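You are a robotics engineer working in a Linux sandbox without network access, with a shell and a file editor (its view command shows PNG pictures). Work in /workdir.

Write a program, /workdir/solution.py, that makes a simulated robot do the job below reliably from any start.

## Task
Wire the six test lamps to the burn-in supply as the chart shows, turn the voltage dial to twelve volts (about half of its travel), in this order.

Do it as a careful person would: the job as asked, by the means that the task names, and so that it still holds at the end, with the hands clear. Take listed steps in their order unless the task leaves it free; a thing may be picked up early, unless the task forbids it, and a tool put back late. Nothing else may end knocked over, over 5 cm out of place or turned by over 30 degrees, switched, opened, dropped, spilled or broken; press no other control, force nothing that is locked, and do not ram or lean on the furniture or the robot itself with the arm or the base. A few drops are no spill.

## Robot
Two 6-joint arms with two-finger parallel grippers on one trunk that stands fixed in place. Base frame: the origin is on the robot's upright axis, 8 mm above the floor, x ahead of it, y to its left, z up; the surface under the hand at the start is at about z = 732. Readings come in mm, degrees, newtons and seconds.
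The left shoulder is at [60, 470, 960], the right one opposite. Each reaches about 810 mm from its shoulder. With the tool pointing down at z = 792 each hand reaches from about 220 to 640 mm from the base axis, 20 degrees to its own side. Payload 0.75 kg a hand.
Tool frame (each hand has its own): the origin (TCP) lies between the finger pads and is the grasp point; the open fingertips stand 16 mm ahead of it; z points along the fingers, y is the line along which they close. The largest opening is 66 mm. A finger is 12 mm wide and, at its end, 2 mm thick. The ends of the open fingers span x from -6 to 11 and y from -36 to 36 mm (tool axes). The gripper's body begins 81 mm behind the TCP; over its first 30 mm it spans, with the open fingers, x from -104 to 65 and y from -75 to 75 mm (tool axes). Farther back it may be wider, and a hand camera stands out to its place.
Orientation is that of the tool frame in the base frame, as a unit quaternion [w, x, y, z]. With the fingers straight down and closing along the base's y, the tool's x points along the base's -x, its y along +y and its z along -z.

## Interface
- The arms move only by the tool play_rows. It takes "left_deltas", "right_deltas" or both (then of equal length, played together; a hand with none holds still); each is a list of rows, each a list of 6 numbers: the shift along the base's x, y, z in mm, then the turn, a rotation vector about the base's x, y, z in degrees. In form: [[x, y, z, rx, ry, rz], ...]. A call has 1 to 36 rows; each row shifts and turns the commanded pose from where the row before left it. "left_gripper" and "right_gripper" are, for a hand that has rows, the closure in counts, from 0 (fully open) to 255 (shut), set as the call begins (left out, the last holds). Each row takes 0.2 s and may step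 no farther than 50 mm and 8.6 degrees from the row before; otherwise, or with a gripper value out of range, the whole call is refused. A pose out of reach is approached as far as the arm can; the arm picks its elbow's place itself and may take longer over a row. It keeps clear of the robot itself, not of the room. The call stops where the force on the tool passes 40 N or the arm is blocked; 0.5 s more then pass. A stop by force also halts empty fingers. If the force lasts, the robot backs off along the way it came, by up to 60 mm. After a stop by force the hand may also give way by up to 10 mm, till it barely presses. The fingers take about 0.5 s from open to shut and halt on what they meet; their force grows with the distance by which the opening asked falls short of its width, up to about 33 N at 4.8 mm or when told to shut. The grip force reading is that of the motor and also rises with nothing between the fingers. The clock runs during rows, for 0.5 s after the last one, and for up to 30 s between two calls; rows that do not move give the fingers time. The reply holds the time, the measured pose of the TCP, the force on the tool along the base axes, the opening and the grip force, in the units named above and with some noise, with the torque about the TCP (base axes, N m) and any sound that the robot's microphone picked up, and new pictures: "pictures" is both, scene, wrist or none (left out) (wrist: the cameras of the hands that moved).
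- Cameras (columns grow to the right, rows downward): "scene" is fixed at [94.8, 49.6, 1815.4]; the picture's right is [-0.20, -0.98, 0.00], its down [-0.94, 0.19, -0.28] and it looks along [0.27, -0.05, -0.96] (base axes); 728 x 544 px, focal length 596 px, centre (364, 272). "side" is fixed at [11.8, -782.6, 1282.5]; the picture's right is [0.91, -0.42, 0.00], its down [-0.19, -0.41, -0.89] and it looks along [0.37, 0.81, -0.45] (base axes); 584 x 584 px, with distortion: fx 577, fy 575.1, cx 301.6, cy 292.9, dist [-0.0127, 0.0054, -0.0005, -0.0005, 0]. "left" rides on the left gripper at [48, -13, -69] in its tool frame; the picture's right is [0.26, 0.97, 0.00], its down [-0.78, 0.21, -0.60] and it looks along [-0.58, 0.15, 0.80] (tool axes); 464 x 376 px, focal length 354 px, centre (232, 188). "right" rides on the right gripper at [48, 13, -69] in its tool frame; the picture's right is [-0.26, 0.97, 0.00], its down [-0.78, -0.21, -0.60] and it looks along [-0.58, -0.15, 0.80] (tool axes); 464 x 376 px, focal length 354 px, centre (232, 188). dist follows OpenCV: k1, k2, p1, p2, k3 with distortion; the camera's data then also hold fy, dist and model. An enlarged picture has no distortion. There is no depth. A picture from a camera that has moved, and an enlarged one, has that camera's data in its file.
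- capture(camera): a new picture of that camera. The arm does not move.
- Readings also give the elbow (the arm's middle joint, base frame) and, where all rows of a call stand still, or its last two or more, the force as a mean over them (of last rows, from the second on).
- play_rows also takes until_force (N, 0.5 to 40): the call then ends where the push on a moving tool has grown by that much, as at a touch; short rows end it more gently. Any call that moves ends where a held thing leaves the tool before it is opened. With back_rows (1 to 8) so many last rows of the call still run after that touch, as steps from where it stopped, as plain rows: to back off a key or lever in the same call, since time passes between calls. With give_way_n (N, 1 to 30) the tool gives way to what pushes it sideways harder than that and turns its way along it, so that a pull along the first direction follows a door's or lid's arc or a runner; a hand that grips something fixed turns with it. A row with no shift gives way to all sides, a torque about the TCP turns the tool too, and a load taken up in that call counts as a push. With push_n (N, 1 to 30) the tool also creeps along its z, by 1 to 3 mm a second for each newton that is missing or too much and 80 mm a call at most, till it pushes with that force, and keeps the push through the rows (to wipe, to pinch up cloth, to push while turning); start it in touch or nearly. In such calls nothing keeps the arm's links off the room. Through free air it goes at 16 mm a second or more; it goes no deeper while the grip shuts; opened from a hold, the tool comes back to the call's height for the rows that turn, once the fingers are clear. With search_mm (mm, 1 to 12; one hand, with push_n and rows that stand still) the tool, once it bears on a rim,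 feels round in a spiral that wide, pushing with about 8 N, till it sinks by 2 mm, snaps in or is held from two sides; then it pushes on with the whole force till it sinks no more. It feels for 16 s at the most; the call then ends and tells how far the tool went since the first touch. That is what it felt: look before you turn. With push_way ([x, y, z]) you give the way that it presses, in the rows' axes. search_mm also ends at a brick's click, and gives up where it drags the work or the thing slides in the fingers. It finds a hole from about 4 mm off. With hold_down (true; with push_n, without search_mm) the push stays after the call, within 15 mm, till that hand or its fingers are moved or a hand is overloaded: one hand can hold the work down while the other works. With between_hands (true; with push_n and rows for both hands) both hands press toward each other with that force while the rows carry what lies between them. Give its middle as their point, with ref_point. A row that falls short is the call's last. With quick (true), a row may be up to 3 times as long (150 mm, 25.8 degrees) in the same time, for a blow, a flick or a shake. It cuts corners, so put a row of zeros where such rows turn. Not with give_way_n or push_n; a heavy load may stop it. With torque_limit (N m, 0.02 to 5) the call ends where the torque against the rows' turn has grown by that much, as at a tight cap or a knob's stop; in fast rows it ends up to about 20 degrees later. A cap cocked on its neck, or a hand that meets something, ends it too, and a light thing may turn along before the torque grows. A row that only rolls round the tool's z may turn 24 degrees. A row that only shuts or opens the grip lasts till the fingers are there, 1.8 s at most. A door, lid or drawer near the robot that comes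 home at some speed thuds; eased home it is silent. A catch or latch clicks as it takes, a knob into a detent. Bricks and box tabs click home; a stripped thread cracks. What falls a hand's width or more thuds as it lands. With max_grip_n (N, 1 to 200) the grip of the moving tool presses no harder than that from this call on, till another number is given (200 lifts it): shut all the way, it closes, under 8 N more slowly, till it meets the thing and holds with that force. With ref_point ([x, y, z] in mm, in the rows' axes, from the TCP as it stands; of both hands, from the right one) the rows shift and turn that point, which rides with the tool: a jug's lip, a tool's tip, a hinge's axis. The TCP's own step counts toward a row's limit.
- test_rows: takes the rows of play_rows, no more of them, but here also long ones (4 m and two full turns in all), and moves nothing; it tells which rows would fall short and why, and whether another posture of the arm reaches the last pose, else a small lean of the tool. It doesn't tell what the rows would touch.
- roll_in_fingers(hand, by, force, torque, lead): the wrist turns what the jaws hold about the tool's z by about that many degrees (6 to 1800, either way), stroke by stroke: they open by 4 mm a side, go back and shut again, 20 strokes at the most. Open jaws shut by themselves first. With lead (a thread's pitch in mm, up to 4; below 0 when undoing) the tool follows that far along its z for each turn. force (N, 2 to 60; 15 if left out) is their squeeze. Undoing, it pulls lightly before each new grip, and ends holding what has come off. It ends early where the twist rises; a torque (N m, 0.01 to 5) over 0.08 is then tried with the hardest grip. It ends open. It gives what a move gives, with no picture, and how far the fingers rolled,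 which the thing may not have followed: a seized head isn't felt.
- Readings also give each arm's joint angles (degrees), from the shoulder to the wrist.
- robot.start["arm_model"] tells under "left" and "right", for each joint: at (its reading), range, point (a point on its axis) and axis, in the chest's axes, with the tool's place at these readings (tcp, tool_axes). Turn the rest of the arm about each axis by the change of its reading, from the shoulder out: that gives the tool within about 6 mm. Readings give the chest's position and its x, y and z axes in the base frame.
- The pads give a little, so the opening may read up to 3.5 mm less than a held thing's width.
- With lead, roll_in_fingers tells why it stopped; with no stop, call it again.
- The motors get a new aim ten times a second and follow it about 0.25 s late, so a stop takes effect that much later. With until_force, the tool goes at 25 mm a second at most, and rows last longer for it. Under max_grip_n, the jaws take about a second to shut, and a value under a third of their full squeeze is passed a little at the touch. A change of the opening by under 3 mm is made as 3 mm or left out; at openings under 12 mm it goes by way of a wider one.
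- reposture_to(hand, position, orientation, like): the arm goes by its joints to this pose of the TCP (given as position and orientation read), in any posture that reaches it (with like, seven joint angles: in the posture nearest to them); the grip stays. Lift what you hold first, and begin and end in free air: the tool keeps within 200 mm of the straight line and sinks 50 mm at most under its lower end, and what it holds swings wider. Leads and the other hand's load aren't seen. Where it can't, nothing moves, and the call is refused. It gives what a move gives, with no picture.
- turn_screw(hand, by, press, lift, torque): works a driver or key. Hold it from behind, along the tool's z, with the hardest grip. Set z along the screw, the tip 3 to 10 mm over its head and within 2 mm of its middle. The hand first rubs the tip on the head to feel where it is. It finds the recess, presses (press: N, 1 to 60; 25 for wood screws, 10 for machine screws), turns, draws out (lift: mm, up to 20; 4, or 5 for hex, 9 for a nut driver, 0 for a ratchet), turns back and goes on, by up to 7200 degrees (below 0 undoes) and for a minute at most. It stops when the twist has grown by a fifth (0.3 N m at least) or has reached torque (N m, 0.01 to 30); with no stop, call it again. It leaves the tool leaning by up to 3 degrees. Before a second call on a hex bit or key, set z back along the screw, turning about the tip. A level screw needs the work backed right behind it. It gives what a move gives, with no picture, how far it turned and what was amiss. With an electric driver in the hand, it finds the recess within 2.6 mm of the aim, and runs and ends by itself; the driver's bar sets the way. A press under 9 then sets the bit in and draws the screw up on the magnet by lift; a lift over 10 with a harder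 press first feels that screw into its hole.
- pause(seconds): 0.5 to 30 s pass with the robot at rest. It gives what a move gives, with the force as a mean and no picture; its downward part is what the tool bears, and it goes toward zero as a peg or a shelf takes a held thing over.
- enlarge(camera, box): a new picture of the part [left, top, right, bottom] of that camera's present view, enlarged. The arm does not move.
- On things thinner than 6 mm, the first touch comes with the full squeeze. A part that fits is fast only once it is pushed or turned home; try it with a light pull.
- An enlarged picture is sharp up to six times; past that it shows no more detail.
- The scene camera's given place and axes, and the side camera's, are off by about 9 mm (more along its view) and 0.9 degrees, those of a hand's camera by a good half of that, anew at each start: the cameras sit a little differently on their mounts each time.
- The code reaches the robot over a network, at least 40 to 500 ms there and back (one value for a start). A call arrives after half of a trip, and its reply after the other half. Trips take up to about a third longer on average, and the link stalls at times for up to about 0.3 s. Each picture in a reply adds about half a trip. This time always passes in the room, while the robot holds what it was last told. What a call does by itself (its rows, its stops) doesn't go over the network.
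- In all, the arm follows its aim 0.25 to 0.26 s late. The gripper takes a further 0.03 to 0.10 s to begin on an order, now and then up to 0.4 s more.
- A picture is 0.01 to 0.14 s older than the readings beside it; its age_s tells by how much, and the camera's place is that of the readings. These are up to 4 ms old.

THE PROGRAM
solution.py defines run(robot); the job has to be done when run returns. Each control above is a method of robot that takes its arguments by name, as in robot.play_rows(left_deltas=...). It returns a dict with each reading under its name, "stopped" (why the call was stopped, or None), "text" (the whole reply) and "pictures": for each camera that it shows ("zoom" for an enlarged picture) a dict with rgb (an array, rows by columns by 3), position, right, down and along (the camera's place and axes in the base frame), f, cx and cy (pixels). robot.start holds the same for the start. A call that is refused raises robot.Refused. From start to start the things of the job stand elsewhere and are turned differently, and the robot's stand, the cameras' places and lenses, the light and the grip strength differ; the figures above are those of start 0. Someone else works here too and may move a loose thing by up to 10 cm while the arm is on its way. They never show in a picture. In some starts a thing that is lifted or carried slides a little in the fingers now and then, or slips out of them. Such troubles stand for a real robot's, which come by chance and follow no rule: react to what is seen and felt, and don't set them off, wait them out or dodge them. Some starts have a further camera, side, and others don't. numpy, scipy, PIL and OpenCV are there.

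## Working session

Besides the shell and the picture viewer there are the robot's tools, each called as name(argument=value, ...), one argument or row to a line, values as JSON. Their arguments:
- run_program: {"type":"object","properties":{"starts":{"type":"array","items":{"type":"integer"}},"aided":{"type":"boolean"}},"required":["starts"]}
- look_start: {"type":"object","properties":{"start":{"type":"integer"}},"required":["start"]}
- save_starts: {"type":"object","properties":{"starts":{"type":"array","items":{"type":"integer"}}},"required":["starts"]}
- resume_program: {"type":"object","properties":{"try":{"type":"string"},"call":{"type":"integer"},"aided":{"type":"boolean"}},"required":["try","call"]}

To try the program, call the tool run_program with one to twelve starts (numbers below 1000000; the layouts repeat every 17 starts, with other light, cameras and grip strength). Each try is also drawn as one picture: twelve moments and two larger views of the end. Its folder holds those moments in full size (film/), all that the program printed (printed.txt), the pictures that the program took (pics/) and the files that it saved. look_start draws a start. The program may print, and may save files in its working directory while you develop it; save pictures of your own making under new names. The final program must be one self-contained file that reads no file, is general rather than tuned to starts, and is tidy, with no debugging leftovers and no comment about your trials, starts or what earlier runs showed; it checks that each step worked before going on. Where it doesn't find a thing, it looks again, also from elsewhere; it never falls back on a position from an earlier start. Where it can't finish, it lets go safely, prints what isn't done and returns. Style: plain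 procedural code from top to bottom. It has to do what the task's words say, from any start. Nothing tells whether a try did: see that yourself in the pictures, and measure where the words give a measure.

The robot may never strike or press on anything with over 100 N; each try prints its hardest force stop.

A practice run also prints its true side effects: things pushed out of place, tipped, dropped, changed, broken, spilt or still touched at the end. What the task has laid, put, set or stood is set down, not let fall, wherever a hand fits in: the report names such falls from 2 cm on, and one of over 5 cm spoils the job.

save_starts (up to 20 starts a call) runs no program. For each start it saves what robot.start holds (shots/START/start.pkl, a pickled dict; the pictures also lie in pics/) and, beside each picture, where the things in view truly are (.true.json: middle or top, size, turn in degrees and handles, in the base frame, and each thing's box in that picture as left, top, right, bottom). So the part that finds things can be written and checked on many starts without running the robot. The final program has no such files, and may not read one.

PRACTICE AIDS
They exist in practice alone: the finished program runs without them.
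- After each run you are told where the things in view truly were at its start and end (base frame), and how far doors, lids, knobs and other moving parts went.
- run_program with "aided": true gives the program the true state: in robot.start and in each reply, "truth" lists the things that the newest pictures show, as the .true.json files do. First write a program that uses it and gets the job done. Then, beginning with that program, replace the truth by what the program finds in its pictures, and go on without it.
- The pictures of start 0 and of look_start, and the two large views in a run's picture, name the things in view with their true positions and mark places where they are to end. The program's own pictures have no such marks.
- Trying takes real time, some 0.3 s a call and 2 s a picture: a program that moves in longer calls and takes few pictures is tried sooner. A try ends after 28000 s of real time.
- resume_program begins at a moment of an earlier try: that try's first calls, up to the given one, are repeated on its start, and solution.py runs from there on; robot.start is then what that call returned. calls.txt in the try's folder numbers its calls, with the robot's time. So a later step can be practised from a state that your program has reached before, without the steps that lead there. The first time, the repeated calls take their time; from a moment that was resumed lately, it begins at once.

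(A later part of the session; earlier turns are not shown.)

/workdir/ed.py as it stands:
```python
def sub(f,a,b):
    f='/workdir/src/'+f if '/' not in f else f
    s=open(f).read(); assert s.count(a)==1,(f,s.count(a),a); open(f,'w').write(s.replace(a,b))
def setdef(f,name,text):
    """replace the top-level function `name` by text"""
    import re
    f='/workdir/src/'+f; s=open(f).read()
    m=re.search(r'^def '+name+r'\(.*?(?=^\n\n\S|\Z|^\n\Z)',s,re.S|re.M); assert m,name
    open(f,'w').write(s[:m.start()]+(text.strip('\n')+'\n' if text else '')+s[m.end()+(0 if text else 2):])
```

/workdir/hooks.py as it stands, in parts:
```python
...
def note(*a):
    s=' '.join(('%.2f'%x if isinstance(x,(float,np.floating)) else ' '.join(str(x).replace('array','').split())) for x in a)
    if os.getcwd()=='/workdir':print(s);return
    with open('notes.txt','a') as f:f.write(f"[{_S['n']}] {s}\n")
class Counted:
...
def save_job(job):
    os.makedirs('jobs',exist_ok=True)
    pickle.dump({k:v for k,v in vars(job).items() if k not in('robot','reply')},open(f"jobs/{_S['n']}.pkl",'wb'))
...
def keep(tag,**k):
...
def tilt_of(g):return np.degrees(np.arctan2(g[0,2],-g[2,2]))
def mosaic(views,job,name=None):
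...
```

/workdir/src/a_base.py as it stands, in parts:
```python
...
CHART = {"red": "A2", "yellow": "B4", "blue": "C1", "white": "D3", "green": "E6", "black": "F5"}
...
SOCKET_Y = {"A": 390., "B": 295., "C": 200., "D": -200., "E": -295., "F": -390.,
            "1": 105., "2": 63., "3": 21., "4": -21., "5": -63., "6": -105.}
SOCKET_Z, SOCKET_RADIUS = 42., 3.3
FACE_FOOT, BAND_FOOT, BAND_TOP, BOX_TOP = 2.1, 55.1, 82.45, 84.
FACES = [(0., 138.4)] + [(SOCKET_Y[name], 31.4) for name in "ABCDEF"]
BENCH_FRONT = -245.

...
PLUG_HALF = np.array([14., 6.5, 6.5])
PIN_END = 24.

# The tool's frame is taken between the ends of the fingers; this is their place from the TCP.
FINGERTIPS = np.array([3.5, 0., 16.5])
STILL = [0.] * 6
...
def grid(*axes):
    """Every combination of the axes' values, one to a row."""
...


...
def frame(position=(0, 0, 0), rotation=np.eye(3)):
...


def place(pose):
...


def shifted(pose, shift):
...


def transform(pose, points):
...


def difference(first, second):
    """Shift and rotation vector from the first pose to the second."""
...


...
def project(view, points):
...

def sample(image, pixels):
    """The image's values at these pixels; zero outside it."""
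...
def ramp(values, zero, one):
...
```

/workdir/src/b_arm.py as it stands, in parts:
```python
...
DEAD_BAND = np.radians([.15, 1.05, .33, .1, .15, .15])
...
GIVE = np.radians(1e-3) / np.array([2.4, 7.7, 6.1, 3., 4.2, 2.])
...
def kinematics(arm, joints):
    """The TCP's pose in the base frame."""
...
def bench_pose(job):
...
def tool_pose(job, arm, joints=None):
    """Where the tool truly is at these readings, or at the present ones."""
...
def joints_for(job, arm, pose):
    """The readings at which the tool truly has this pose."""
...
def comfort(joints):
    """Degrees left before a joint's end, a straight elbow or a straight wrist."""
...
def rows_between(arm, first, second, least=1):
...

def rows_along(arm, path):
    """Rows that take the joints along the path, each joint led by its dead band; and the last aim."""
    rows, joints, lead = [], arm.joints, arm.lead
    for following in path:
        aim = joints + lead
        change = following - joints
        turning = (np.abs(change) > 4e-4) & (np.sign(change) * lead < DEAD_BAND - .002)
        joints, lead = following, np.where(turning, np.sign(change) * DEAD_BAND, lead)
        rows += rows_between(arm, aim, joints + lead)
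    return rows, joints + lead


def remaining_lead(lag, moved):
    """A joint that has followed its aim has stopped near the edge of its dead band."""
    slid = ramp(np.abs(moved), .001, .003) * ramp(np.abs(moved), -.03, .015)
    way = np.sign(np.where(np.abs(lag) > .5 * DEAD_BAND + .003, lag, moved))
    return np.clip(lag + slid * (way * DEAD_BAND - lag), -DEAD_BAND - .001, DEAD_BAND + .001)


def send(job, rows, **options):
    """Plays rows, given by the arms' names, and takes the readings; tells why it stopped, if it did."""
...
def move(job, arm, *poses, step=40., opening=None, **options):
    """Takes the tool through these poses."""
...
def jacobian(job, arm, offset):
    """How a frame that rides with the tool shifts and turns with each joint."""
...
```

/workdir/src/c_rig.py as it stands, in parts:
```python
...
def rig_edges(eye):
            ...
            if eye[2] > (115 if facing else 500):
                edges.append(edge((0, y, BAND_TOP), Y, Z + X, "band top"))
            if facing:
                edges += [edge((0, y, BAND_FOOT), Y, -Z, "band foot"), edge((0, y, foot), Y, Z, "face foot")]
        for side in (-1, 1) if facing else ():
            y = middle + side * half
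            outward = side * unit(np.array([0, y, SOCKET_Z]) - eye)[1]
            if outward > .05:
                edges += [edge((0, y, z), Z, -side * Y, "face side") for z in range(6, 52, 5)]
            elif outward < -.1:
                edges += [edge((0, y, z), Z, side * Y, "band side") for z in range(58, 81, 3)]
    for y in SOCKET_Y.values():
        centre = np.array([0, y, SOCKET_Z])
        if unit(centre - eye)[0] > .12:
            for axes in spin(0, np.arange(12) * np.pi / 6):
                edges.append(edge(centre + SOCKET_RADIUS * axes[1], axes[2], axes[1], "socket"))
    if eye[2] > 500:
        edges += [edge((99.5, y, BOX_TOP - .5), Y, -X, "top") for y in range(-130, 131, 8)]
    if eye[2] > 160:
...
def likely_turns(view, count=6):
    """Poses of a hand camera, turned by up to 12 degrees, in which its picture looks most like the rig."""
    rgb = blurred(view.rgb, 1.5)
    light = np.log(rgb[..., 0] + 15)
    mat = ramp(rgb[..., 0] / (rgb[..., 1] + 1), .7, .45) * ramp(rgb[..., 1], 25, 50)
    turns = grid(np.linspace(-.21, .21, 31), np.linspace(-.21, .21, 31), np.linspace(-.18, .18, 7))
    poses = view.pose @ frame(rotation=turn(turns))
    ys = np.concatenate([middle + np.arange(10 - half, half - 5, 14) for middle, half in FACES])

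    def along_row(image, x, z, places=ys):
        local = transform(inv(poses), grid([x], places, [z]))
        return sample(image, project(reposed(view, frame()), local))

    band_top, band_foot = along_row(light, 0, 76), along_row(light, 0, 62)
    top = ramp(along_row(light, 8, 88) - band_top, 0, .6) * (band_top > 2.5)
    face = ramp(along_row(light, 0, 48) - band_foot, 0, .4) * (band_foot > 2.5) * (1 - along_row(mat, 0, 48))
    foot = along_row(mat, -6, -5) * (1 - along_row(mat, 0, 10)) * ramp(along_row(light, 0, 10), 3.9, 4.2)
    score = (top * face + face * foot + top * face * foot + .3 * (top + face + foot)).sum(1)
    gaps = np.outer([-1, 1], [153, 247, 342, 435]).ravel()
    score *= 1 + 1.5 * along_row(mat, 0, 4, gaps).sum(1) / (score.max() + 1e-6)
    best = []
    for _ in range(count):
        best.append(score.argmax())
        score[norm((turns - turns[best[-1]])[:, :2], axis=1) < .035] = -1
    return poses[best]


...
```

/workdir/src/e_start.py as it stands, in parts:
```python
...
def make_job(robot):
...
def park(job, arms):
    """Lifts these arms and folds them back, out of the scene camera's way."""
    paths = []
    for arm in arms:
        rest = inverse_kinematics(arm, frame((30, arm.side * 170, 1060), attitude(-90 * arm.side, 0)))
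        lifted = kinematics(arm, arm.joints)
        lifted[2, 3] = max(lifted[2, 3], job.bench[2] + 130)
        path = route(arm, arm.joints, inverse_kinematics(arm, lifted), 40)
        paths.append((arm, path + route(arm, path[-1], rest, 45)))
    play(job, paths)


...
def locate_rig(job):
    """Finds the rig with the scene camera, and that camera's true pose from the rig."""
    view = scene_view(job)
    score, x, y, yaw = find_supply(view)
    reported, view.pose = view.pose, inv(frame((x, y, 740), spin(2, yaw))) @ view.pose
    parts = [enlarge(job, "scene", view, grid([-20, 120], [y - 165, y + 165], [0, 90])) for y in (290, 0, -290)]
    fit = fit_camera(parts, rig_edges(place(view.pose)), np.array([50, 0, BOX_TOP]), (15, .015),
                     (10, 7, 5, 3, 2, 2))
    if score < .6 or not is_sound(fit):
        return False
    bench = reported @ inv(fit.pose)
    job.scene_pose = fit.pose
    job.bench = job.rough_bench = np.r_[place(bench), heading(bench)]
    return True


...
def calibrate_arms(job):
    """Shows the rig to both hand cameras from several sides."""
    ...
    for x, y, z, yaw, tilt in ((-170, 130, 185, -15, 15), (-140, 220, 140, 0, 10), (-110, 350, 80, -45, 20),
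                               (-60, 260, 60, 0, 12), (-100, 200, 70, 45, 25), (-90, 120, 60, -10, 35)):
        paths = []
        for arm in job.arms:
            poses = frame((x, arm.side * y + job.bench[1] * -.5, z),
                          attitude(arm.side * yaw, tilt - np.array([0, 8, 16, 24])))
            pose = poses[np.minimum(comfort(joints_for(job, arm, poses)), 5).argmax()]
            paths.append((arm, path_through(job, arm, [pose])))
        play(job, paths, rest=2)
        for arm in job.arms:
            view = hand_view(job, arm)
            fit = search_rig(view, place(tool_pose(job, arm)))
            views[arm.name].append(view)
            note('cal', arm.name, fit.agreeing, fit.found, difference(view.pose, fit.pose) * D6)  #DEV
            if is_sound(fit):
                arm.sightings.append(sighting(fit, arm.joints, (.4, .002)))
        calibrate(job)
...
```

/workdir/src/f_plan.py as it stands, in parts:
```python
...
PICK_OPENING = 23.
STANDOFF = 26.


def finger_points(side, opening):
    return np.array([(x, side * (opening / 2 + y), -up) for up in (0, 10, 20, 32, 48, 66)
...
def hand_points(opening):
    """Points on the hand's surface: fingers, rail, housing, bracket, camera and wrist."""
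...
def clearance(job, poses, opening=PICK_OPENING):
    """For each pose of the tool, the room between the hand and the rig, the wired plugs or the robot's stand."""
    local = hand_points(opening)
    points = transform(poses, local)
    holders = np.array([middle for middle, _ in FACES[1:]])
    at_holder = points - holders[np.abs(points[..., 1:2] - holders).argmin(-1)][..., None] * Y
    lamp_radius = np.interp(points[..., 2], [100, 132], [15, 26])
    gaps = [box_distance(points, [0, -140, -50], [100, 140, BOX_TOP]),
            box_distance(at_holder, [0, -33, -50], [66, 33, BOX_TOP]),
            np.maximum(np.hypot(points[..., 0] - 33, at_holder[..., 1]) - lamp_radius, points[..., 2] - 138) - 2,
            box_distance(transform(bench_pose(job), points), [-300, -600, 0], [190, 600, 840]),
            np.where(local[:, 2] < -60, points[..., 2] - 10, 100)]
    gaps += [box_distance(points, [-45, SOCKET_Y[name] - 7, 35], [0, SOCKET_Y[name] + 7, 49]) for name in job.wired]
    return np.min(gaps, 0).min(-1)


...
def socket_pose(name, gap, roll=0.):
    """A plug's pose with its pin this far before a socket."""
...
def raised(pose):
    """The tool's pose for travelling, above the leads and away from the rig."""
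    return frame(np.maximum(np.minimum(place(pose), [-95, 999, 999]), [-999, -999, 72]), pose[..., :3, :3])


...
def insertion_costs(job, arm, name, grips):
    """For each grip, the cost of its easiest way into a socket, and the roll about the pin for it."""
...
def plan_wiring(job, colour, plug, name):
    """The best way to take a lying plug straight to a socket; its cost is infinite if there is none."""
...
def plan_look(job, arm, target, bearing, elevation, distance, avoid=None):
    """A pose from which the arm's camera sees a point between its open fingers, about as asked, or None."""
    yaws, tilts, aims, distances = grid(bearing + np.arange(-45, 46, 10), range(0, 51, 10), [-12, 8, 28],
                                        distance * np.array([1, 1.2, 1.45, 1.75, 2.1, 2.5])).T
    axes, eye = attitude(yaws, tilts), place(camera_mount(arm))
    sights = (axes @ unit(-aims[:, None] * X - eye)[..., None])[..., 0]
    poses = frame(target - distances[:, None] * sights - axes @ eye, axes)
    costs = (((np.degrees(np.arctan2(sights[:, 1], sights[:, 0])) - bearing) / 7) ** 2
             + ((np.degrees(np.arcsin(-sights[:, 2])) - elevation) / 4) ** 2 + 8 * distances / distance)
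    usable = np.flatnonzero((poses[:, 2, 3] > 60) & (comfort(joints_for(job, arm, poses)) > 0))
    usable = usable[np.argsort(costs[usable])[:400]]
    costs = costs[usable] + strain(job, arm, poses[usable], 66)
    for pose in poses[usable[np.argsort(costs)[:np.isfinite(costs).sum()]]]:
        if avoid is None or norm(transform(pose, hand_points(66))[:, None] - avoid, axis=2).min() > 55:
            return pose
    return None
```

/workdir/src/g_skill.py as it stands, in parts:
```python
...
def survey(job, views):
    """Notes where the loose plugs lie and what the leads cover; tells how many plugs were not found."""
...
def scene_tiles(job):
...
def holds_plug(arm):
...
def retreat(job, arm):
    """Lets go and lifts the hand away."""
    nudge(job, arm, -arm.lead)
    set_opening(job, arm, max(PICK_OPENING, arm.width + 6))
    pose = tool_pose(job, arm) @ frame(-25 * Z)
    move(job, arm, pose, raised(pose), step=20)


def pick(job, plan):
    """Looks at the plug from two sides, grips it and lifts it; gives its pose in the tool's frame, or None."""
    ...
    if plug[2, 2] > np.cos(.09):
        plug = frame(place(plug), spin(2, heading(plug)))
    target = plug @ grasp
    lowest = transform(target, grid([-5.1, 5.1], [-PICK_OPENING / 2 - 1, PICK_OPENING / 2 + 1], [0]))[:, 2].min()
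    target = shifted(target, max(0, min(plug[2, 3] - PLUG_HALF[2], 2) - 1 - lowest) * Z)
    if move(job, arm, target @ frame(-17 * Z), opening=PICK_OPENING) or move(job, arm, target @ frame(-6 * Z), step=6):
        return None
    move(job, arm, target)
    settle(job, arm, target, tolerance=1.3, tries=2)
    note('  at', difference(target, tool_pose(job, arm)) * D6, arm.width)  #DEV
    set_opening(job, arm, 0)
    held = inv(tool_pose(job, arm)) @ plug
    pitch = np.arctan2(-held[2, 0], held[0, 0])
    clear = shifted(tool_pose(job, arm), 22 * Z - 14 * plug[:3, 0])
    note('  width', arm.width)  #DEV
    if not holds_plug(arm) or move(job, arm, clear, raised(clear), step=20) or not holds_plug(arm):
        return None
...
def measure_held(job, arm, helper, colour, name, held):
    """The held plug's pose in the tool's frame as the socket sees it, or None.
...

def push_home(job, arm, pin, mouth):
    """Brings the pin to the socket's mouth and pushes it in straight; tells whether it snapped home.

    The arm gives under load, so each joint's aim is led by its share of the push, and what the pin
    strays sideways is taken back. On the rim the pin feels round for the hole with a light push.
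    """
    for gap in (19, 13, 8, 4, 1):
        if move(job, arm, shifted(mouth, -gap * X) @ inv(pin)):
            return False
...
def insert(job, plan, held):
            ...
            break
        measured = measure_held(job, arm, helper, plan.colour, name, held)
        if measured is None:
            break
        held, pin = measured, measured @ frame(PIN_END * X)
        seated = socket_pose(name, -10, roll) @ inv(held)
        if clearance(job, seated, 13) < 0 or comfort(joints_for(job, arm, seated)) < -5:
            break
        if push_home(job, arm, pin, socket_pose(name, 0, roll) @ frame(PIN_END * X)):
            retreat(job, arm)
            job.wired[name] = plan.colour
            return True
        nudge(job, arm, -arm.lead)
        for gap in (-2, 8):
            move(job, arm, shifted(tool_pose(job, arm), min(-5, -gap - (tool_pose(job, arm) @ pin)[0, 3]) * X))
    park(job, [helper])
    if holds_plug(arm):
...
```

View /workdir/v/a.png

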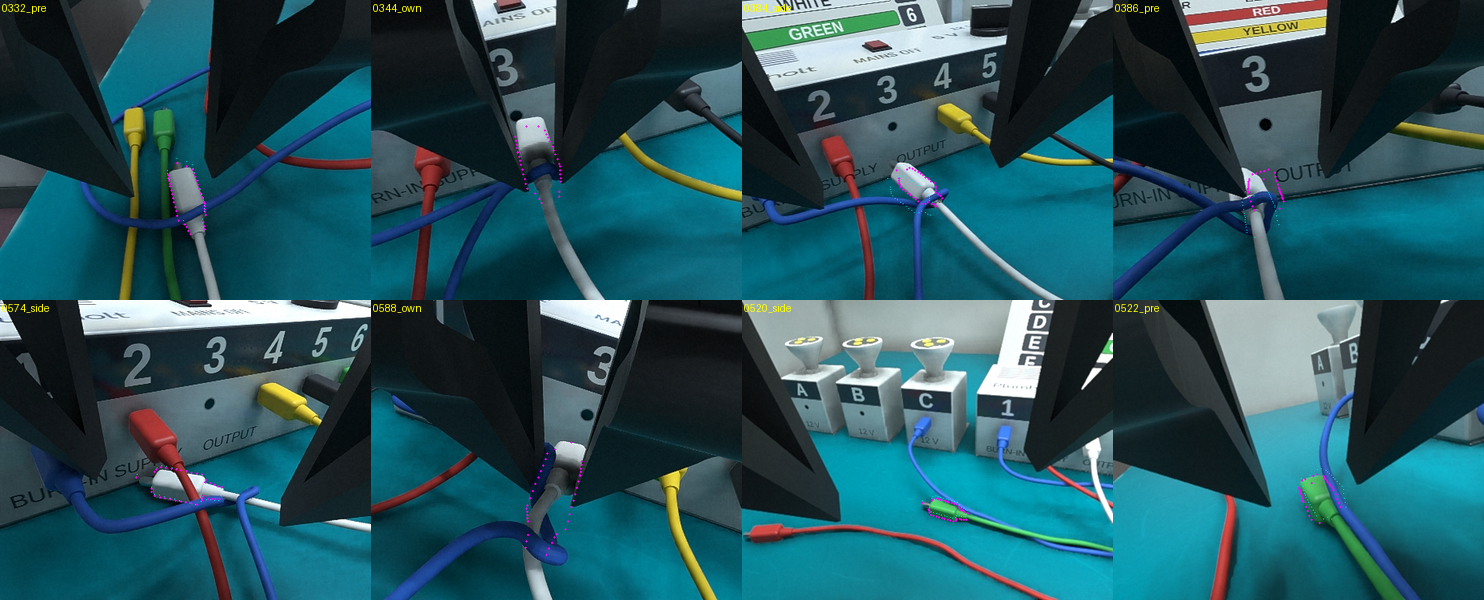

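View /workdir/v/b.png

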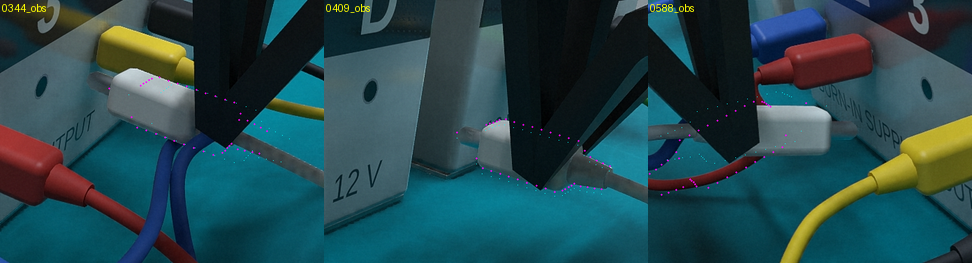

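```bash
cd /workdir && cp -r src src_012 && cat > e.py <<'E'
from ed import *
sub('a_base.py','SOCKET_Z, SOCKET_RADIUS = 42., 3.3','SOCKET_Z, SOCKET_RADIUS = 45., 3.3')
sub('a_base.py','2.1, 55.1, 82.45, 84.','5.1, 58.1, 85.45, 87.')
sub('c_rig.py','range(6, 52, 5)','range(9, 55, 5)')
sub('c_rig.py','range(58, 81, 3)','range(61, 84, 3)')
sub('c_rig.py','[824]','[USUAL_HEIGHT + BOX_TOP]')
sub('c_rig.py','''    plan = sample(view.rgb, project(view, grid(xs, ys, [USUAL_HEIGHT + BOX_TOP]).reshape(len(xs), -1, 3))).astype(np.float32)
''','''    points = grid(xs, ys, [USUAL_HEIGHT + BOX_TOP]).reshape(len(xs), -1, 3)
    plan = sample(view.rgb, project(view, points)).astype(np.float32)
''')
sub('a_base.py','BENCH_FRONT = -245.','BENCH_FRONT, USUAL_HEIGHT = -245., 738.')
sub('e_start.py','(x, y, 740)','(x, y, USUAL_HEIGHT)')
sub('c_rig.py','along_row(light, 0, 76), along_row(light, 0, 62)','along_row(light, 0, 79), along_row(light, 0, 65)')
sub('c_rig.py','along_row(light, 8, 88)','along_row(light, 8, 91)')
sub('c_rig.py','ramp(along_row(light, 0, 48) - band_foot, 0, .4) * (band_foot > 2.5) * (1 - along_row(mat, 0, 48))','ramp(along_row(light, 0, 51) - band_foot, 0, .4) * (band_foot > 2.5) * (1 - along_row(mat, 0, 51))')
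sub('c_rig.py','along_row(mat, -6, -5) * (1 - along_row(mat, 0, 10)) * ramp(along_row(light, 0, 10)','along_row(mat, -6, -2) * (1 - along_row(mat, 0, 13)) * ramp(along_row(light, 0, 13)')
sub('c_rig.py','along_row(mat, 0, 4, gaps)','along_row(mat, 0, 7, gaps)')
sub('f_plan.py','[100, 132], [15, 26]','[103, 135], [15, 26]')
sub('f_plan.py','points[..., 2] - 138','points[..., 2] - 141')
sub('f_plan.py','[-45, SOCKET_Y[name] - 7, 35], [0, SOCKET_Y[name] + 7, 49]','[-45, SOCKET_Y[name] - 7, 38], [0, SOCKET_Y[name] + 7, 52]')

setdef('b_arm.py','rows_along','''
def rows_along(arm, path):
    """Rows that take the joints along the path, each joint led by its dead band; and the last lead."""
    rows, joints, lead = [], arm.joints, arm.lead
    for following in path:
        aim = joints + lead
        change = following - joints
        turning = (np.abs(change) > 4e-4) & (np.sign(change) * lead < DEAD_BAND - .002)
        joints, lead = following, np.where(turning, np.sign(change) * DEAD_BAND, lead)
        rows += rows_between(arm, aim, joints + lead)
    return rows, lead
''')
setdef('b_arm.py','remaining_lead','''
def remaining_lead(arm, path, lead):
    """The lead after a path: a joint that has followed its aim has stopped near the edge of its dead band."""
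    lag = path[-1] + lead - arm.joints
    moved = np.maximum(np.abs(arm.joints - path[0]), np.ptp(path, axis=0) - .03)
    slid = ramp(moved, .001, .003) * ramp(moved, -.03, .015)
    return np.clip(lag + slid * (lead - lag), -DEAD_BAND - .001, DEAD_BAND + .001)
''')
setdef('b_arm.py','play','''
def play(job, paths, **options):
    """Plays joint paths, given as (arm, path) pairs, together; tells why it stopped, if it did."""
    plans = [(arm, [arm.joints, *path], *rows_along(arm, path)) for arm, path in paths]
    count = max(len(rows) for _, _, rows, _ in plans) + 2
    for first in range(0, count, 36):
        part = {arm.name: (rows + [STILL] * count)[first:min(first + 36, count)] for arm, _, rows, _ in plans}
        stopped = send(job, part, **options)
        if stopped:
            break
    for arm, path, _, lead in plans:
        arm.lead = np.zeros(6) if stopped else remaining_lead(arm, path, lead)
        off = place(kinematics(arm, arm.joints)) - place(kinematics(arm, path[-1]))  #DEV
        note('      off', arm.name, off, np.degrees(arm.joints - path[-1])[:3], np.degrees(path[-1] - path[-2])[:3])  #DEV
    return stopped
''')
sub('e_start.py','play(job, paths, rest=2)','play(job, paths)')
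setdef('b_arm.py','nudge','''
def nudge(job, arm, *changes):
    """Shifts the joints' aim by each change in turn, whether or not they follow; tells why it stopped, if it did."""
    aims = np.cumsum([arm.joints + arm.lead, *changes], 0)
    rows = [row for first, second in zip(aims, aims[1:]) for row in rows_between(arm, first, second)]
    stopped = send(job, {arm.name: rows + [STILL]})
    arm.lead = np.zeros(6) if stopped else aims[-1] - arm.joints
    return stopped
''')
setdef('b_arm.py','settle','''
def joint_steps(slopes, wishes, shoulder=True):
    """Joint changes for small shifts and turns, shifts first; without the stiff shoulder they are finer."""
    weights = np.array([1, 1, 1, 25, 25, 25])
    return (wishes * weights) @ np.linalg.pinv(weights[:, None] * slopes * [1, shoulder, 1, 1, 1, 1]).T


def settle(job, arm, target, offset=np.eye(4), tolerance=.6, tries=3):
    """Corrects what friction has left, for a frame that rides with the tool; the shoulder rests if it can."""
    for _ in range(tries):
        miss = difference(tool_pose(job, arm) @ offset, target)
        slopes = jacobian(job, arm, offset)
        change = joint_steps(slopes, miss, abs(joint_steps(slopes, miss)[1]) > .01)
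        if norm(miss[:3]) < tolerance or np.abs(change).max() > .3 or play(job, [(arm, [arm.joints + change])]):
            return
''')
setdef('g_skill.py','push_home','''
def heard(job, sound):
    return sound in (job.reply.get("heard") or "")


def stir(slopes, radius, ways):
    """Changes of the aim that take the pin once round a circle, and leave the joints bearing their old ways."""
    angles = np.arange(9) * np.pi / 4
    circle = np.zeros((11, 6))
    circle[1:-1, 1], circle[1:-1, 2] = radius * np.sin(angles), radius * np.cos(angles)
    steps = joint_steps(slopes, np.diff(circle, axis=0), shoulder=False)
    leads = np.vstack([ways, np.where(np.abs(steps) > 1e-6, np.sign(steps), ways), ways]) * DEAD_BAND
    return np.vstack([steps, STILL]) + np.diff(leads, axis=0)


FEELS = ((0, 0), (4, 0), (5, 1.), (6, 1.8), (6, 2.6), (7, 3.5), (12, 2.), (16, 1.5))


def push_home(job, arm, pin, mouth):
    """Brings the pin to the socket's mouth and pushes it in straight; tells whether it snapped home.

    The arm gives under load, so each joint's aim is led by its share of the push. The pin is stirred
    under a light push till it has found the bore, and only then pushed firmly.
    """
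    for gap in (17, 11, 6, 2):
        if move(job, arm, shifted(mouth, -gap * X) @ inv(pin)):
            return False
    settle(job, arm, mouth, pin, tolerance=.7)
    slopes, applied = jacobian(job, arm, pin), 0
    forward = joint_steps(slopes, np.eye(6)[0])
    for push, radius in FEELS:
        miss = difference(tool_pose(job, arm) @ pin, mouth)
        note('    pin', -miss * D6, arm.force.round(), float(applied), job.reply.get('heard') or '')  #DEV
        if -miss[0] > BORE_DEPTH or heard(job, "snap"):
            break
        step = forward * np.clip(2.5 + miss[0], .3, 3) + GIVE * slopes[0] * (push - applied)
        step += joint_steps(slopes, .7 * miss * [0, 1, 1, 0, 0, 0], shoulder=False)
        if nudge(job, arm, step / 2, step / 2, *(stir(slopes, radius, np.sign(forward)) if radius else ())):
            break
        applied = push
    for push in (15, 23, 31, 39):
        depth = (tool_pose(job, arm) @ pin)[0, 3]
        if depth < BORE_DEPTH or heard(job, "snap") or not holds_plug(arm):
            break
        step = np.sign(forward) * DEAD_BAND * (not arm.lead.any())
        applied *= arm.lead.any()
        step += forward * np.clip(9 - depth, 1, 3) + GIVE * slopes[0] * (push - applied)
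        nudge(job, arm, step)
        applied = push
        note('    pin', difference(mouth, tool_pose(job, arm) @ pin) * D6, arm.force.round(), float(applied), job.reply.get('heard') or '')  #DEV
    return heard(job, "snap")


def draw_back(job, arm, pin, mouth):
    """Pulls the pin straight back from a socket that it has not gone home in."""
    nudge(job, arm, -arm.lead / 2, -arm.lead / 2)
    slopes = jacobian(job, arm, pin)
    forward = joint_steps(slopes, np.eye(6)[0])
    step = -np.sign(forward) * DEAD_BAND - 4 * forward
    for _ in range(6):
        if (tool_pose(job, arm) @ pin)[0, 3] > 1:
            nudge(job, arm, step)
            step = -2 * forward - 7 * GIVE * slopes[0] + step * (not arm.lead.any())
    arm.lead = arm.lead.clip(-DEAD_BAND, DEAD_BAND)
    move(job, arm, shifted(mouth, -STANDOFF * X) @ inv(pin), step=12)
''')
sub('a_base.py','PIN_END = 24.','PIN_END = 24.\n# A pin that has got this far past the front of a box is in the bore of its socket.\nBORE_DEPTH = 4.3')
sub('g_skill.py','''        nudge(job, arm, -arm.lead)
        for gap in (-2, 8):
            move(job, arm, shifted(tool_pose(job, arm), min(-5, -gap - (tool_pose(job, arm) @ pin)[0, 3]) * X))
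''','''        draw_back(job, arm, pin, mouth)
''')
sub('g_skill.py','''        if push_home(job, arm, pin, socket_pose(name, 0, roll) @ frame(PIN_END * X)):''','''        mouth = socket_pose(name, 0, roll) @ frame(PIN_END * X)
        if push_home(job, arm, pin, mouth):''')
sub('f_plan.py','''    usable = np.flatnonzero((poses[:, 2, 3] > 60) & (comfort(joints_for(job, arm, poses)) > 0))
''','''    to_stand = (transform(bench_pose(job), [target])[0, 0] - STAND[0]) / np.maximum(sights[:, 0], .01)
    over_stand = job.bench[2] + target[2] - to_stand * sights[:, 2] > STAND[2] + 10
    usable = np.flatnonzero(over_stand & (poses[:, 2, 3] > 63) & (comfort(joints_for(job, arm, poses)) > 0))
''')
sub('f_plan.py','[-300, -600, 0], [190, 600, 840]','-STAND, STAND')
sub('f_plan.py','STANDOFF = 26.\n','STANDOFF = 26.\n# The upper front corner of the plate that bears the arms, with a margin, in the base frame.\nSTAND = np.array([190., 600., 840.])\n')
sub('f_plan.py','[-95, 999, 999]), [-999, -999, 72])','[-70, 999, 999]), [-999, -999, 80])')
sub('g_skill.py','settle(job, arm, target, tolerance=1.3, tries=2)','settle(job, arm, target, tolerance=1.3, tries=1)')
E
python e.py && cat > x3.py <<'E'


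def run(robot):
    robot = Counted(robot)
    job = make_job(robot)
    park(job, job.arms)
    if not (locate_rig(job) and calibrate_arms(job)):
        print('no cal'); return
    park(job, job.arms); save_job(job)
    views = scene_tiles(job); missing = survey(job, views); keep('tiles', views=views, wired=job.wired); mosaic(views, job)
    rng = np.random.default_rng(int(job.bench[0] * 100))
    plans = [plan_wiring(job, c, p, n) for c, ps in job.loose.items() if len(ps) == 2 for p, n in zip(sorted(ps, key=lambda p: p[1, 3]), sorted(CHART[c], key=SOCKET_Y.get))]
    plans = [p for p in plans if p.cost < 28]
    plan = plans[rng.integers(len(plans))]
    note('PLAN', plan.colour, plan.socket, plan.arm.name, pp(plan.plug)[:4], 'tilt', tilt_of(plan.grip), place(plan.grip), 'roll', plan.roll)
    held = pick(job, plan)
    if held is None:
        print('no pick'); return
    arm, name = plan.arm, plan.socket
    helper = next(other for other in job.arms if other is not arm)
    out = ''
    for r in (0, 1, 1.6, 0, 1, 2.3, 0, 1.6):
        cost, roll = insertion_costs(job, arm, name, inv(held))
        waiting = shifted(socket_pose(name, STANDOFF, roll) @ inv(held), 3.5 * arm.side * Y)
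        hand = transform(np.array([waiting, shifted(waiting, 36 * X)]), hand_points(PICK_OPENING)).reshape(-1, 3)
        lookout = plan_look(job, helper, place(socket_pose(name, 0)), 62 * arm.side, 24, 180, hand)
        a = rng.random() * 7; off = r * np.array([0, np.cos(a), np.sin(a)])
        note('  insert', cost, roll, off, np.degrees(joints_for(job, arm, waiting)))
        if lookout is None or not np.isfinite(cost): out += ' nolook'; break
        way = [waiting] if norm(place(waiting) - place(tool_pose(job, arm))) < 30 else [raised(waiting), waiting]
        if move(job, arm, *way, step=25) or move(job, helper, lookout, opening=66) or not holds_plug(arm): out += ' lost'; break
        held = measure_held(job, arm, helper, plan.colour, name, held)
        if held is None: out += ' nofit'; break
        pin, mouth = held @ frame(PIN_END * X), socket_pose(name, 0, roll) @ frame(PIN_END * X)
        out += 'S' if push_home(job, arm, pin, shifted(mouth, off)) else '-'
        draw_back(job, arm, pin, mouth)
    print(missing, plan.colour, name, arm.name, out)
E
python build.py x3.py && python -c "import solution"
```

```text
(no output)
```

run_program(
  starts=[1,3,5,7,8,9,10,13],
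)

```text
start 1: the program ran to its end; ended at 271 s after 199 calls; force stops 5, the hardest at 40 N; side effects: bi green lead b is still touched; picture: runs/013_start1/film.png
truly, at the start (base frame, mm): red lead middle [461.0, 173.0, 735.0]; red plug middle [439.0, 423.0, 738.0], turned -91.0 degrees; red plug middle [485.0, -77.0, 739.0], turned -88.0 degrees; yellow lead middle [309.0, 9.0, 735.0]; yellow plug middle [308.0, 261.0, 738.0], turned -63.0 degrees; yellow plug middle [310.0, -242.0, 738.0], turned -56.0 degrees; blue lead middle [476.0, 20.0, 736.0]; blue plug middle [473.0, 270.0, 738.0], turned -75.0 degrees; blue plug middle [468.0, -230.0, 738.0], turned -81.0 degrees; white lead middle [352.0, -95.0, 735.0]; white plug middle [342.0, 157.0, 738.0], turned -82.0 degrees; white plug middle [361.0, -347.0, 738.0], turned -49.0 degrees; green lead middle [453.0, 109.0, 737.0]; green plug middle [497.0, 340.0, 738.0], turned -44.0 degrees; green plug middle [440.0, -115.0, 738.0], turned -88.0 degrees; black lead middle [397.0, -35.0, 735.0]
truly, at the end (base frame, mm): red lead middle [461.0, 173.0, 735.0]; red plug middle [439.0, 423.0, 738.0], turned -103.0 degrees; red plug middle [485.0, -78.0, 739.0], turned -88.0 degrees; yellow lead middle [309.0, 9.0, 735.0]; yellow plug middle [308.0, 261.0, 738.0], turned -63.0 degrees; yellow plug middle [310.0, -242.0, 738.0], turned -56.0 degrees; blue lead middle [473.0, 20.0, 737.0]; blue plug middle [472.0, 270.0, 739.0], turned -93.0 degrees; blue plug middle [468.0, -231.0, 738.0], turned -63.0 degrees; white lead middle [352.0, -95.0, 735.0]; white plug middle [342.0, 157.0, 738.0], turned -82.0 degrees; white plug middle [361.0, -347.0, 738.0], turned -49.0 degrees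; green lead middle [421.0, -58.0, 741.0]; green plug middle [483.0, 183.0, 738.0], turned -56.0 degrees; green plug middle [455.0, -251.0, 778.0], turned 178.0 degrees; black lead middle [395.0, -35.0, 735.0]
0 green E right SSSSS-- nolook

start 3: the program ran to its end; ended at 323 s after 212 calls; force stops 0; side effects: bi yellow lead a is still touched; picture: runs/013_start3/film.png
truly, at the start (base frame, mm): red lead middle [459.0, 146.0, 750.0]; red plug middle [520.0, 381.0, 753.0], turned -178.0 degrees; red plug middle [414.0, -87.0, 755.0], turned 11.0 degrees; yellow lead middle [311.0, 6.0, 749.0]; yellow plug middle [336.0, 257.0, 753.0], turned -69.0 degrees; yellow plug middle [285.0, -244.0, 753.0], turned -62.0 degrees; blue lead middle [492.0, 38.0, 749.0]; blue plug middle [521.0, 289.0, 753.0], turned -114.0 degrees; blue plug middle [464.0, -212.0, 753.0], turned -84.0 degrees; white lead middle [401.0, -140.0, 750.0]; white plug middle [372.0, 110.0, 753.0], turned -86.0 degrees; white plug middle [429.0, -390.0, 753.0], turned -20.0 degrees; green lead middle [440.0, 47.0, 750.0]; green plug middle [462.0, 297.0, 753.0], turned -28.0 degrees; green plug middle [415.0, -203.0, 753.0], turned -90.0 degrees; black lead middle [385.0, 28.0, 749.0]
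truly, at the end (base frame, mm): red lead middle [459.0, 146.0, 750.0]; red plug middle [520.0, 381.0, 753.0], turned -178.0 degrees; red plug middle [414.0, -87.0, 755.0], turned 11.0 degrees; yellow lead middle [371.0, 172.0, 758.0]; yellow plug middle [505.0, 331.0, 792.0], turned 86.0 degrees; yellow plug middle [315.0, -69.0, 753.0], turned 177.0 degrees; blue lead middle [492.0, 38.0, 749.0]; blue plug middle [521.0, 289.0, 753.0], turned -114.0 degrees; blue plug middle [464.0, -212.0, 753.0], turned -84.0 degrees; white lead middle [401.0, -140.0, 750.0]; white plug middle [372.0, 110.0, 753.0], turned -86.0 degrees; white plug middle [429.0, -390.0, 753.0], turned -20.0 degrees; green lead middle [440.0, 47.0, 750.0]; green plug middle [462.0, 297.0, 753.0], turned -28.0 degrees; green plug middle [415.0, -203.0, 753.0], turned -90.0 degrees; black lead middle [384.0, 28.0, 749.0]
0 yellow B left SSSSSSSS

start 5: the program ran to its end; ended at 371 s after 243 calls; force stops 20, the hardest at 40 N; side effects: bi black lead a is still touched; picture: runs/013_start5/film.png
truly, at the start (base frame, mm): red lead middle [427.0, 128.0, 746.0]; red plug middle [435.0, 379.0, 749.0], turned -47.0 degrees; red plug middle [414.0, -123.0, 749.0], turned -102.0 degrees; yellow lead middle [321.0, 7.0, 745.0]; yellow plug middle [358.0, 256.0, 749.0], turned -72.0 degrees; yellow plug middle [284.0, -241.0, 749.0], turned -65.0 degrees; blue lead middle [498.0, 14.0, 745.0]; blue plug middle [525.0, 260.0, 749.0], turned -68.0 degrees; blue plug middle [466.0, -230.0, 749.0], turned -128.0 degrees; white lead middle [366.0, -43.0, 745.0]; white plug middle [389.0, 208.0, 749.0], turned -89.0 degrees; white plug middle [343.0, -293.0, 749.0],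 turned -56.0 degrees; green lead middle [488.0, 65.0, 746.0]; green plug middle [511.0, 313.0, 749.0], turned -113.0 degrees; green plug middle [503.0, -183.0, 749.0], turned -57.0 degrees; black lead middle [412.0, 31.0, 746.0]
truly, at the end (base frame, mm): red lead middle [425.0, 125.0, 746.0]; red plug middle [435.0, 376.0, 749.0], turned 74.0 degrees; red plug middle [408.0, -127.0, 749.0], turned -93.0 degrees; yellow lead middle [321.0, 7.0, 745.0]; yellow plug middle [358.0, 256.0, 749.0], turned -72.0 degrees; yellow plug middle [284.0, -241.0, 749.0], turned -65.0 degrees; blue lead middle [498.0, 14.0, 745.0]; blue plug middle [525.0, 260.0, 749.0], turned -67.0 degrees; blue plug middle [466.0, -231.0, 749.0], turned -125.0 degrees; white lead middle [366.0, -43.0, 745.0]; white plug middle [389.0, 208.0, 749.0], turned -89.0 degrees; white plug middle [343.0, -293.0, 749.0], turned -56.0 degrees; green lead middle [491.0, 66.0, 746.0]; green plug middle [511.0, 316.0, 749.0], turned -108.0 degrees; green plug middle [503.0, -185.0, 749.0], turned -45.0 degrees; black lead middle [418.0, -57.0, 750.0]
0 black 5 left SS-S-SSS

start 7: the program ran to its end; ended at 257 s after 194 calls; force stops 20, the hardest at 40 N; side effects: bi black lead a is still touched; picture: runs/013_start7/film.png
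truly, at the start (base frame, mm): red lead middle [366.0, 87.0, 735.0]; red plug middle [362.0, 339.0, 739.0], turned -113.0 degrees; red plug middle [371.0, -165.0, 739.0], turned 78.0 degrees; yellow lead middle [277.0, -74.0, 735.0]; yellow plug middle [278.0, 178.0, 739.0], turned -64.0 degrees; yellow plug middle [275.0, -325.0, 739.0], turned -57.0 degrees; blue lead middle [413.0, 18.0, 735.0]; blue plug middle [424.0, 269.0, 739.0], turned 37.0 degrees; blue plug middle [403.0, -234.0, 739.0], turned -79.0 degrees; white lead middle [322.0, -100.0, 735.0]; white plug middle [313.0, 151.0, 739.0], turned -81.0 degrees; white plug middle [331.0, -352.0, 739.0], turned -48.0 degrees; green lead middle [396.0, 109.0, 735.0]; green plug middle [401.0, 361.0, 739.0], turned 20.0 degrees; green plug middle [373.0, -140.0, 750.0], turned 91.0 degrees; black lead middle [345.0, 4.0, 735.0]
truly, at the end (base frame, mm): red lead middle [367.0, 87.0, 735.0]; red plug middle [362.0, 339.0, 739.0], turned -123.0 degrees; red plug middle [371.0, -165.0, 739.0], turned 78.0 degrees; yellow lead middle [277.0, -74.0, 735.0]; yellow plug middle [278.0, 178.0, 739.0], turned -64.0 degrees; yellow plug middle [275.0, -325.0, 739.0], turned -57.0 degrees; blue lead middle [413.0, 18.0, 735.0]; blue plug middle [424.0, 269.0, 739.0], turned 83.0 degrees; blue plug middle [403.0, -234.0, 739.0], turned -115.0 degrees; white lead middle [317.0, -100.0, 735.0]; white plug middle [313.0, 151.0, 739.0], turned 105.0 degrees; white plug middle [331.0, -352.0, 739.0], turned 64.0 degrees; green lead middle [396.0, 109.0, 735.0]; green plug middle [401.0, 361.0, 739.0], turned -7.0 degrees; green plug middle [372.0, -140.0, 750.0], turned 91.0 degrees; black lead middle [363.0, -93.0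, 742.0]
0 black 5 left SSSSS- nolook

start 8: the program ran to its end; ended at 255 s after 186 calls; force stops 5, the hardest at 40 N; side effects: bi white lead a is still touched; picture: runs/013_start8/film.png
truly, at the start (base frame, mm): red lead middle [345.0, 126.0, 736.0]; red plug middle [324.0, 371.0, 738.0], turned -107.0 degrees; red plug middle [368.0, -120.0, 751.0], turned 142.0 degrees; yellow lead middle [234.0, 23.0, 734.0]; yellow plug middle [229.0, 275.0, 738.0], turned -62.0 degrees; yellow plug middle [240.0, -229.0, 738.0], turned -55.0 degrees; blue lead middle [418.0, 50.0, 734.0]; blue plug middle [420.0, 302.0, 738.0], turned -74.0 degrees; blue plug middle [415.0, -202.0, 738.0], turned -76.0 degrees; white lead middle [270.0, 50.0, 734.0]; white plug middle [258.0, 301.0, 738.0], turned -81.0 degrees; white plug middle [283.0, -202.0, 738.0], turned -48.0 degrees; green lead middle [370.0, 135.0, 734.0]; green plug middle [372.0, 387.0, 738.0], turned -87.0 degrees; green plug middle [367.0, -117.0, 738.0], turned 136.0 degrees; black lead middle [351.0, -18.0, 736.0]
truly, at the end (base frame, mm): red lead middle [345.0, 126.0, 736.0]; red plug middle [324.0, 371.0, 738.0], turned -107.0 degrees; red plug middle [368.0, -120.0, 751.0], turned 143.0 degrees; yellow lead middle [230.0, 22.0, 734.0]; yellow plug middle [229.0, 274.0, 738.0], turned 97.0 degrees; yellow plug middle [239.0, -228.0, 738.0], turned 119.0 degrees; blue lead middle [418.0, 50.0, 734.0]; blue plug middle [420.0, 302.0, 738.0], turned -74.0 degrees; blue plug middle [415.0, -202.0, 738.0], turned -76.0 degrees; white lead middle [274.0, -19.0, 742.0]; white plug middle [396.0, 102.0, 773.0], turned 110.0 degrees; white plug middle [291.0, -237.0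, 738.0], turned -139.0 degrees; green lead middle [370.0, 135.0, 734.0]; green plug middle [372.0, 387.0, 738.0], turned -87.0 degrees; green plug middle [367.0, -117.0, 738.0], turned 137.0 degrees; black lead middle [351.0, -18.0, 736.0]
1 white 3 left SSSS-- nolook

start 9: the program ran to its end; ended at 375 s after 223 calls; force stops 2, the hardest at 40 N; side effects: bi white lead b is still touched; picture: runs/013_start9/film.png
truly, at the start (base frame, mm): red lead middle [324.0, 14.0, 743.0]; red plug middle [323.0, 265.0, 747.0], turned -104.0 degrees; red plug middle [326.0, -238.0, 747.0], turned -47.0 degrees; yellow lead middle [241.0, -51.0, 743.0]; yellow plug middle [256.0, 200.0, 747.0], turned -67.0 degrees; yellow plug middle [226.0, -302.0, 747.0], turned -60.0 degrees; blue lead middle [421.0, 10.0, 743.0]; blue plug middle [428.0, 262.0, 747.0], turned -75.0 degrees; blue plug middle [414.0, -242.0, 747.0], turned -77.0 degrees; white lead middle [277.0, -155.0, 744.0]; white plug middle [306.0, 95.0, 747.0], turned -104.0 degrees; white plug middle [257.0, -406.0, 747.0], turned 67.0 degrees; green lead middle [375.0, 49.0, 743.0]; green plug middle [368.0, 301.0, 747.0], turned -83.0 degrees; green plug middle [381.0, -203.0, 747.0], turned -50.0 degrees; black lead middle [296.0, -76.0, 743.0]
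truly, at the end (base frame, mm): red lead middle [324.0, 14.0, 743.0]; red plug middle [323.0, 265.0, 747.0], turned -104.0 degrees; red plug middle [326.0, -238.0, 747.0], turned -47.0 degrees; yellow lead middle [238.0, -51.0, 744.0]; yellow plug middle [256.0, 200.0, 747.0], turned 91.0 degrees; yellow plug middle [225.0, -301.0, 747.0], turned 111.0 degrees; blue lead middle [421.0, 10.0, 743.0]; blue plug middle [428.0, 262.0, 747.0], turned -75.0 degrees; blue plug middle [414.0, -242.0, 747.0], turned -77.0 degrees; white lead middle [266.0, -122.0, 752.0]; white plug middle [306.0, 100.0, 747.0], turned -110.0 degrees; white plug middle [389.0, -233.0, 789.0], turned 176.0 degrees; green lead middle [375.0, 49.0, 743.0]; green plug middle [368.0, 301.0, 747.0], turned -83.0 degrees; green plug middle [381.0, -203.0, 747.0], turned -50.0 degrees; black lead middle [296.0, -76.0, 743.0]
0 white D right SSSSS-SS

start 10: the program ran to its end; ended at 333 s after 212 calls; force stops 0; side effects: bi red lead b is still touched; picture: runs/013_start10/film.png
truly, at the start (base frame, mm): red lead middle [436.0, 204.0, 749.0]; red plug middle [480.0, 451.0, 753.0], turned -101.0 degrees; red plug middle [393.0, -43.0, 753.0], turned -77.0 degrees; yellow lead middle [317.0, -48.0, 750.0]; yellow plug middle [288.0, 202.0, 753.0], turned 6.0 degrees; yellow plug middle [350.0, -296.0, 753.0], turned -100.0 degrees; blue lead middle [447.0, 60.0, 749.0]; blue plug middle [472.0, 311.0, 753.0], turned -175.0 degrees; blue plug middle [423.0, -190.0, 753.0], turned -82.0 degrees; white lead middle [337.0, 163.0, 750.0]; white plug middle [352.0, 414.0, 753.0], turned 84.0 degrees; white plug middle [339.0, -88.0, 753.0], turned -81.0 degrees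; green lead middle [448.0, 170.0, 750.0]; green plug middle [434.0, 414.0, 753.0], turned -19.0 degrees; green plug middle [411.0, -60.0, 753.0], turned -133.0 degrees; black lead middle [331.0, 45.0, 749.0]
truly, at the end (base frame, mm): red lead middle [421.0, 244.0, 761.0]; red plug middle [470.0, 457.0, 753.0], turned -5.0 degrees; red plug middle [454.0, 163.0, 793.0], turned 68.0 degrees; yellow lead middle [317.0, -48.0, 750.0]; yellow plug middle [288.0, 202.0, 753.0], turned 6.0 degrees; yellow plug middle [350.0, -296.0, 753.0], turned -100.0 degrees; blue lead middle [447.0, 60.0, 749.0]; blue plug middle [472.0, 311.0, 753.0], turned 149.0 degrees; blue plug middle [423.0, -190.0, 753.0], turned -80.0 degrees; white lead middle [337.0, 163.0, 750.0]; white plug middle [352.0, 414.0, 753.0], turned 84.0 degrees; white plug middle [339.0, -88.0, 753.0], turned -81.0 degrees; green lead middle [450.0, 170.0, 750.0]; green plug middle [434.0, 415.0, 753.0], turned 0.0 degrees; green plug middle [411.0, -60.0, 753.0], turned -133.0 degrees; black lead middle [331.0, 45.0, 749.0]
0 red 2 left SSSSSSSS

start 13: the program ran to its end; ended at 308 s after 192 calls; force stops 19, the hardest at 40 N; side effects: bi black lead a is still touched; picture: runs/013_start13/film.png
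truly, at the start (base frame, mm): red lead middle [449.0, 172.0, 736.0]; red plug middle [426.0, 422.0, 740.0], turned -176.0 degrees; red plug middle [460.0, -78.0, 740.0], turned -84.0 degrees; yellow lead middle [354.0, 31.0, 736.0]; yellow plug middle [347.0, 283.0, 740.0], turned -62.0 degrees; yellow plug middle [360.0, -220.0, 740.0], turned -55.0 degrees; blue lead middle [534.0, 49.0, 736.0]; blue plug middle [518.0, 300.0, 740.0], turned 87.0 degrees; blue plug middle [552.0, -202.0, 740.0], turned 111.0 degrees; white lead middle [423.0, -120.0, 736.0]; white plug middle [403.0, 131.0, 740.0], turned -80.0 degrees; white plug middle [443.0, -371.0, 740.0], turned -46.0 degrees; green lead middle [494.0, -30.0, 736.0]; green plug middle [492.0, 221.0, 740.0], turned -80.0 degrees; green plug middle [496.0, -282.0, 740.0], turned 77.0 degrees; black lead middle [458.0, 48.0, 737.0]
truly, at the end (base frame, mm): red lead middle [447.0, 172.0, 736.0]; red plug middle [426.0, 422.0, 740.0], turned 119.0 degrees; red plug middle [454.0, -79.0, 740.0], turned 147.0 degrees; yellow lead middle [354.0, 31.0, 736.0]; yellow plug middle [347.0, 283.0, 740.0], turned -62.0 degrees; yellow plug middle [360.0, -220.0, 740.0], turned -55.0 degrees; blue lead middle [535.0, 49.0, 736.0]; blue plug middle [518.0, 300.0, 740.0], turned 78.0 degrees; blue plug middle [553.0, -202.0, 740.0], turned 10.0 degrees; white lead middle [423.0, -120.0, 736.0]; white plug middle [403.0, 131.0, 740.0], turned -80.0 degrees; white plug middle [443.0, -371.0, 740.0], turned -46.0 degrees; green lead middle [494.0, -30.0, 736.0]; green plug middle [492.0, 221.0, 740.0], turned -83.0 degrees; green plug middle [496.0, -282.0, 740.0], turned 54.0 degrees; black lead middle [485.0, -42.0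, 742.0]
0 black 5 left S--S-S nolook
```

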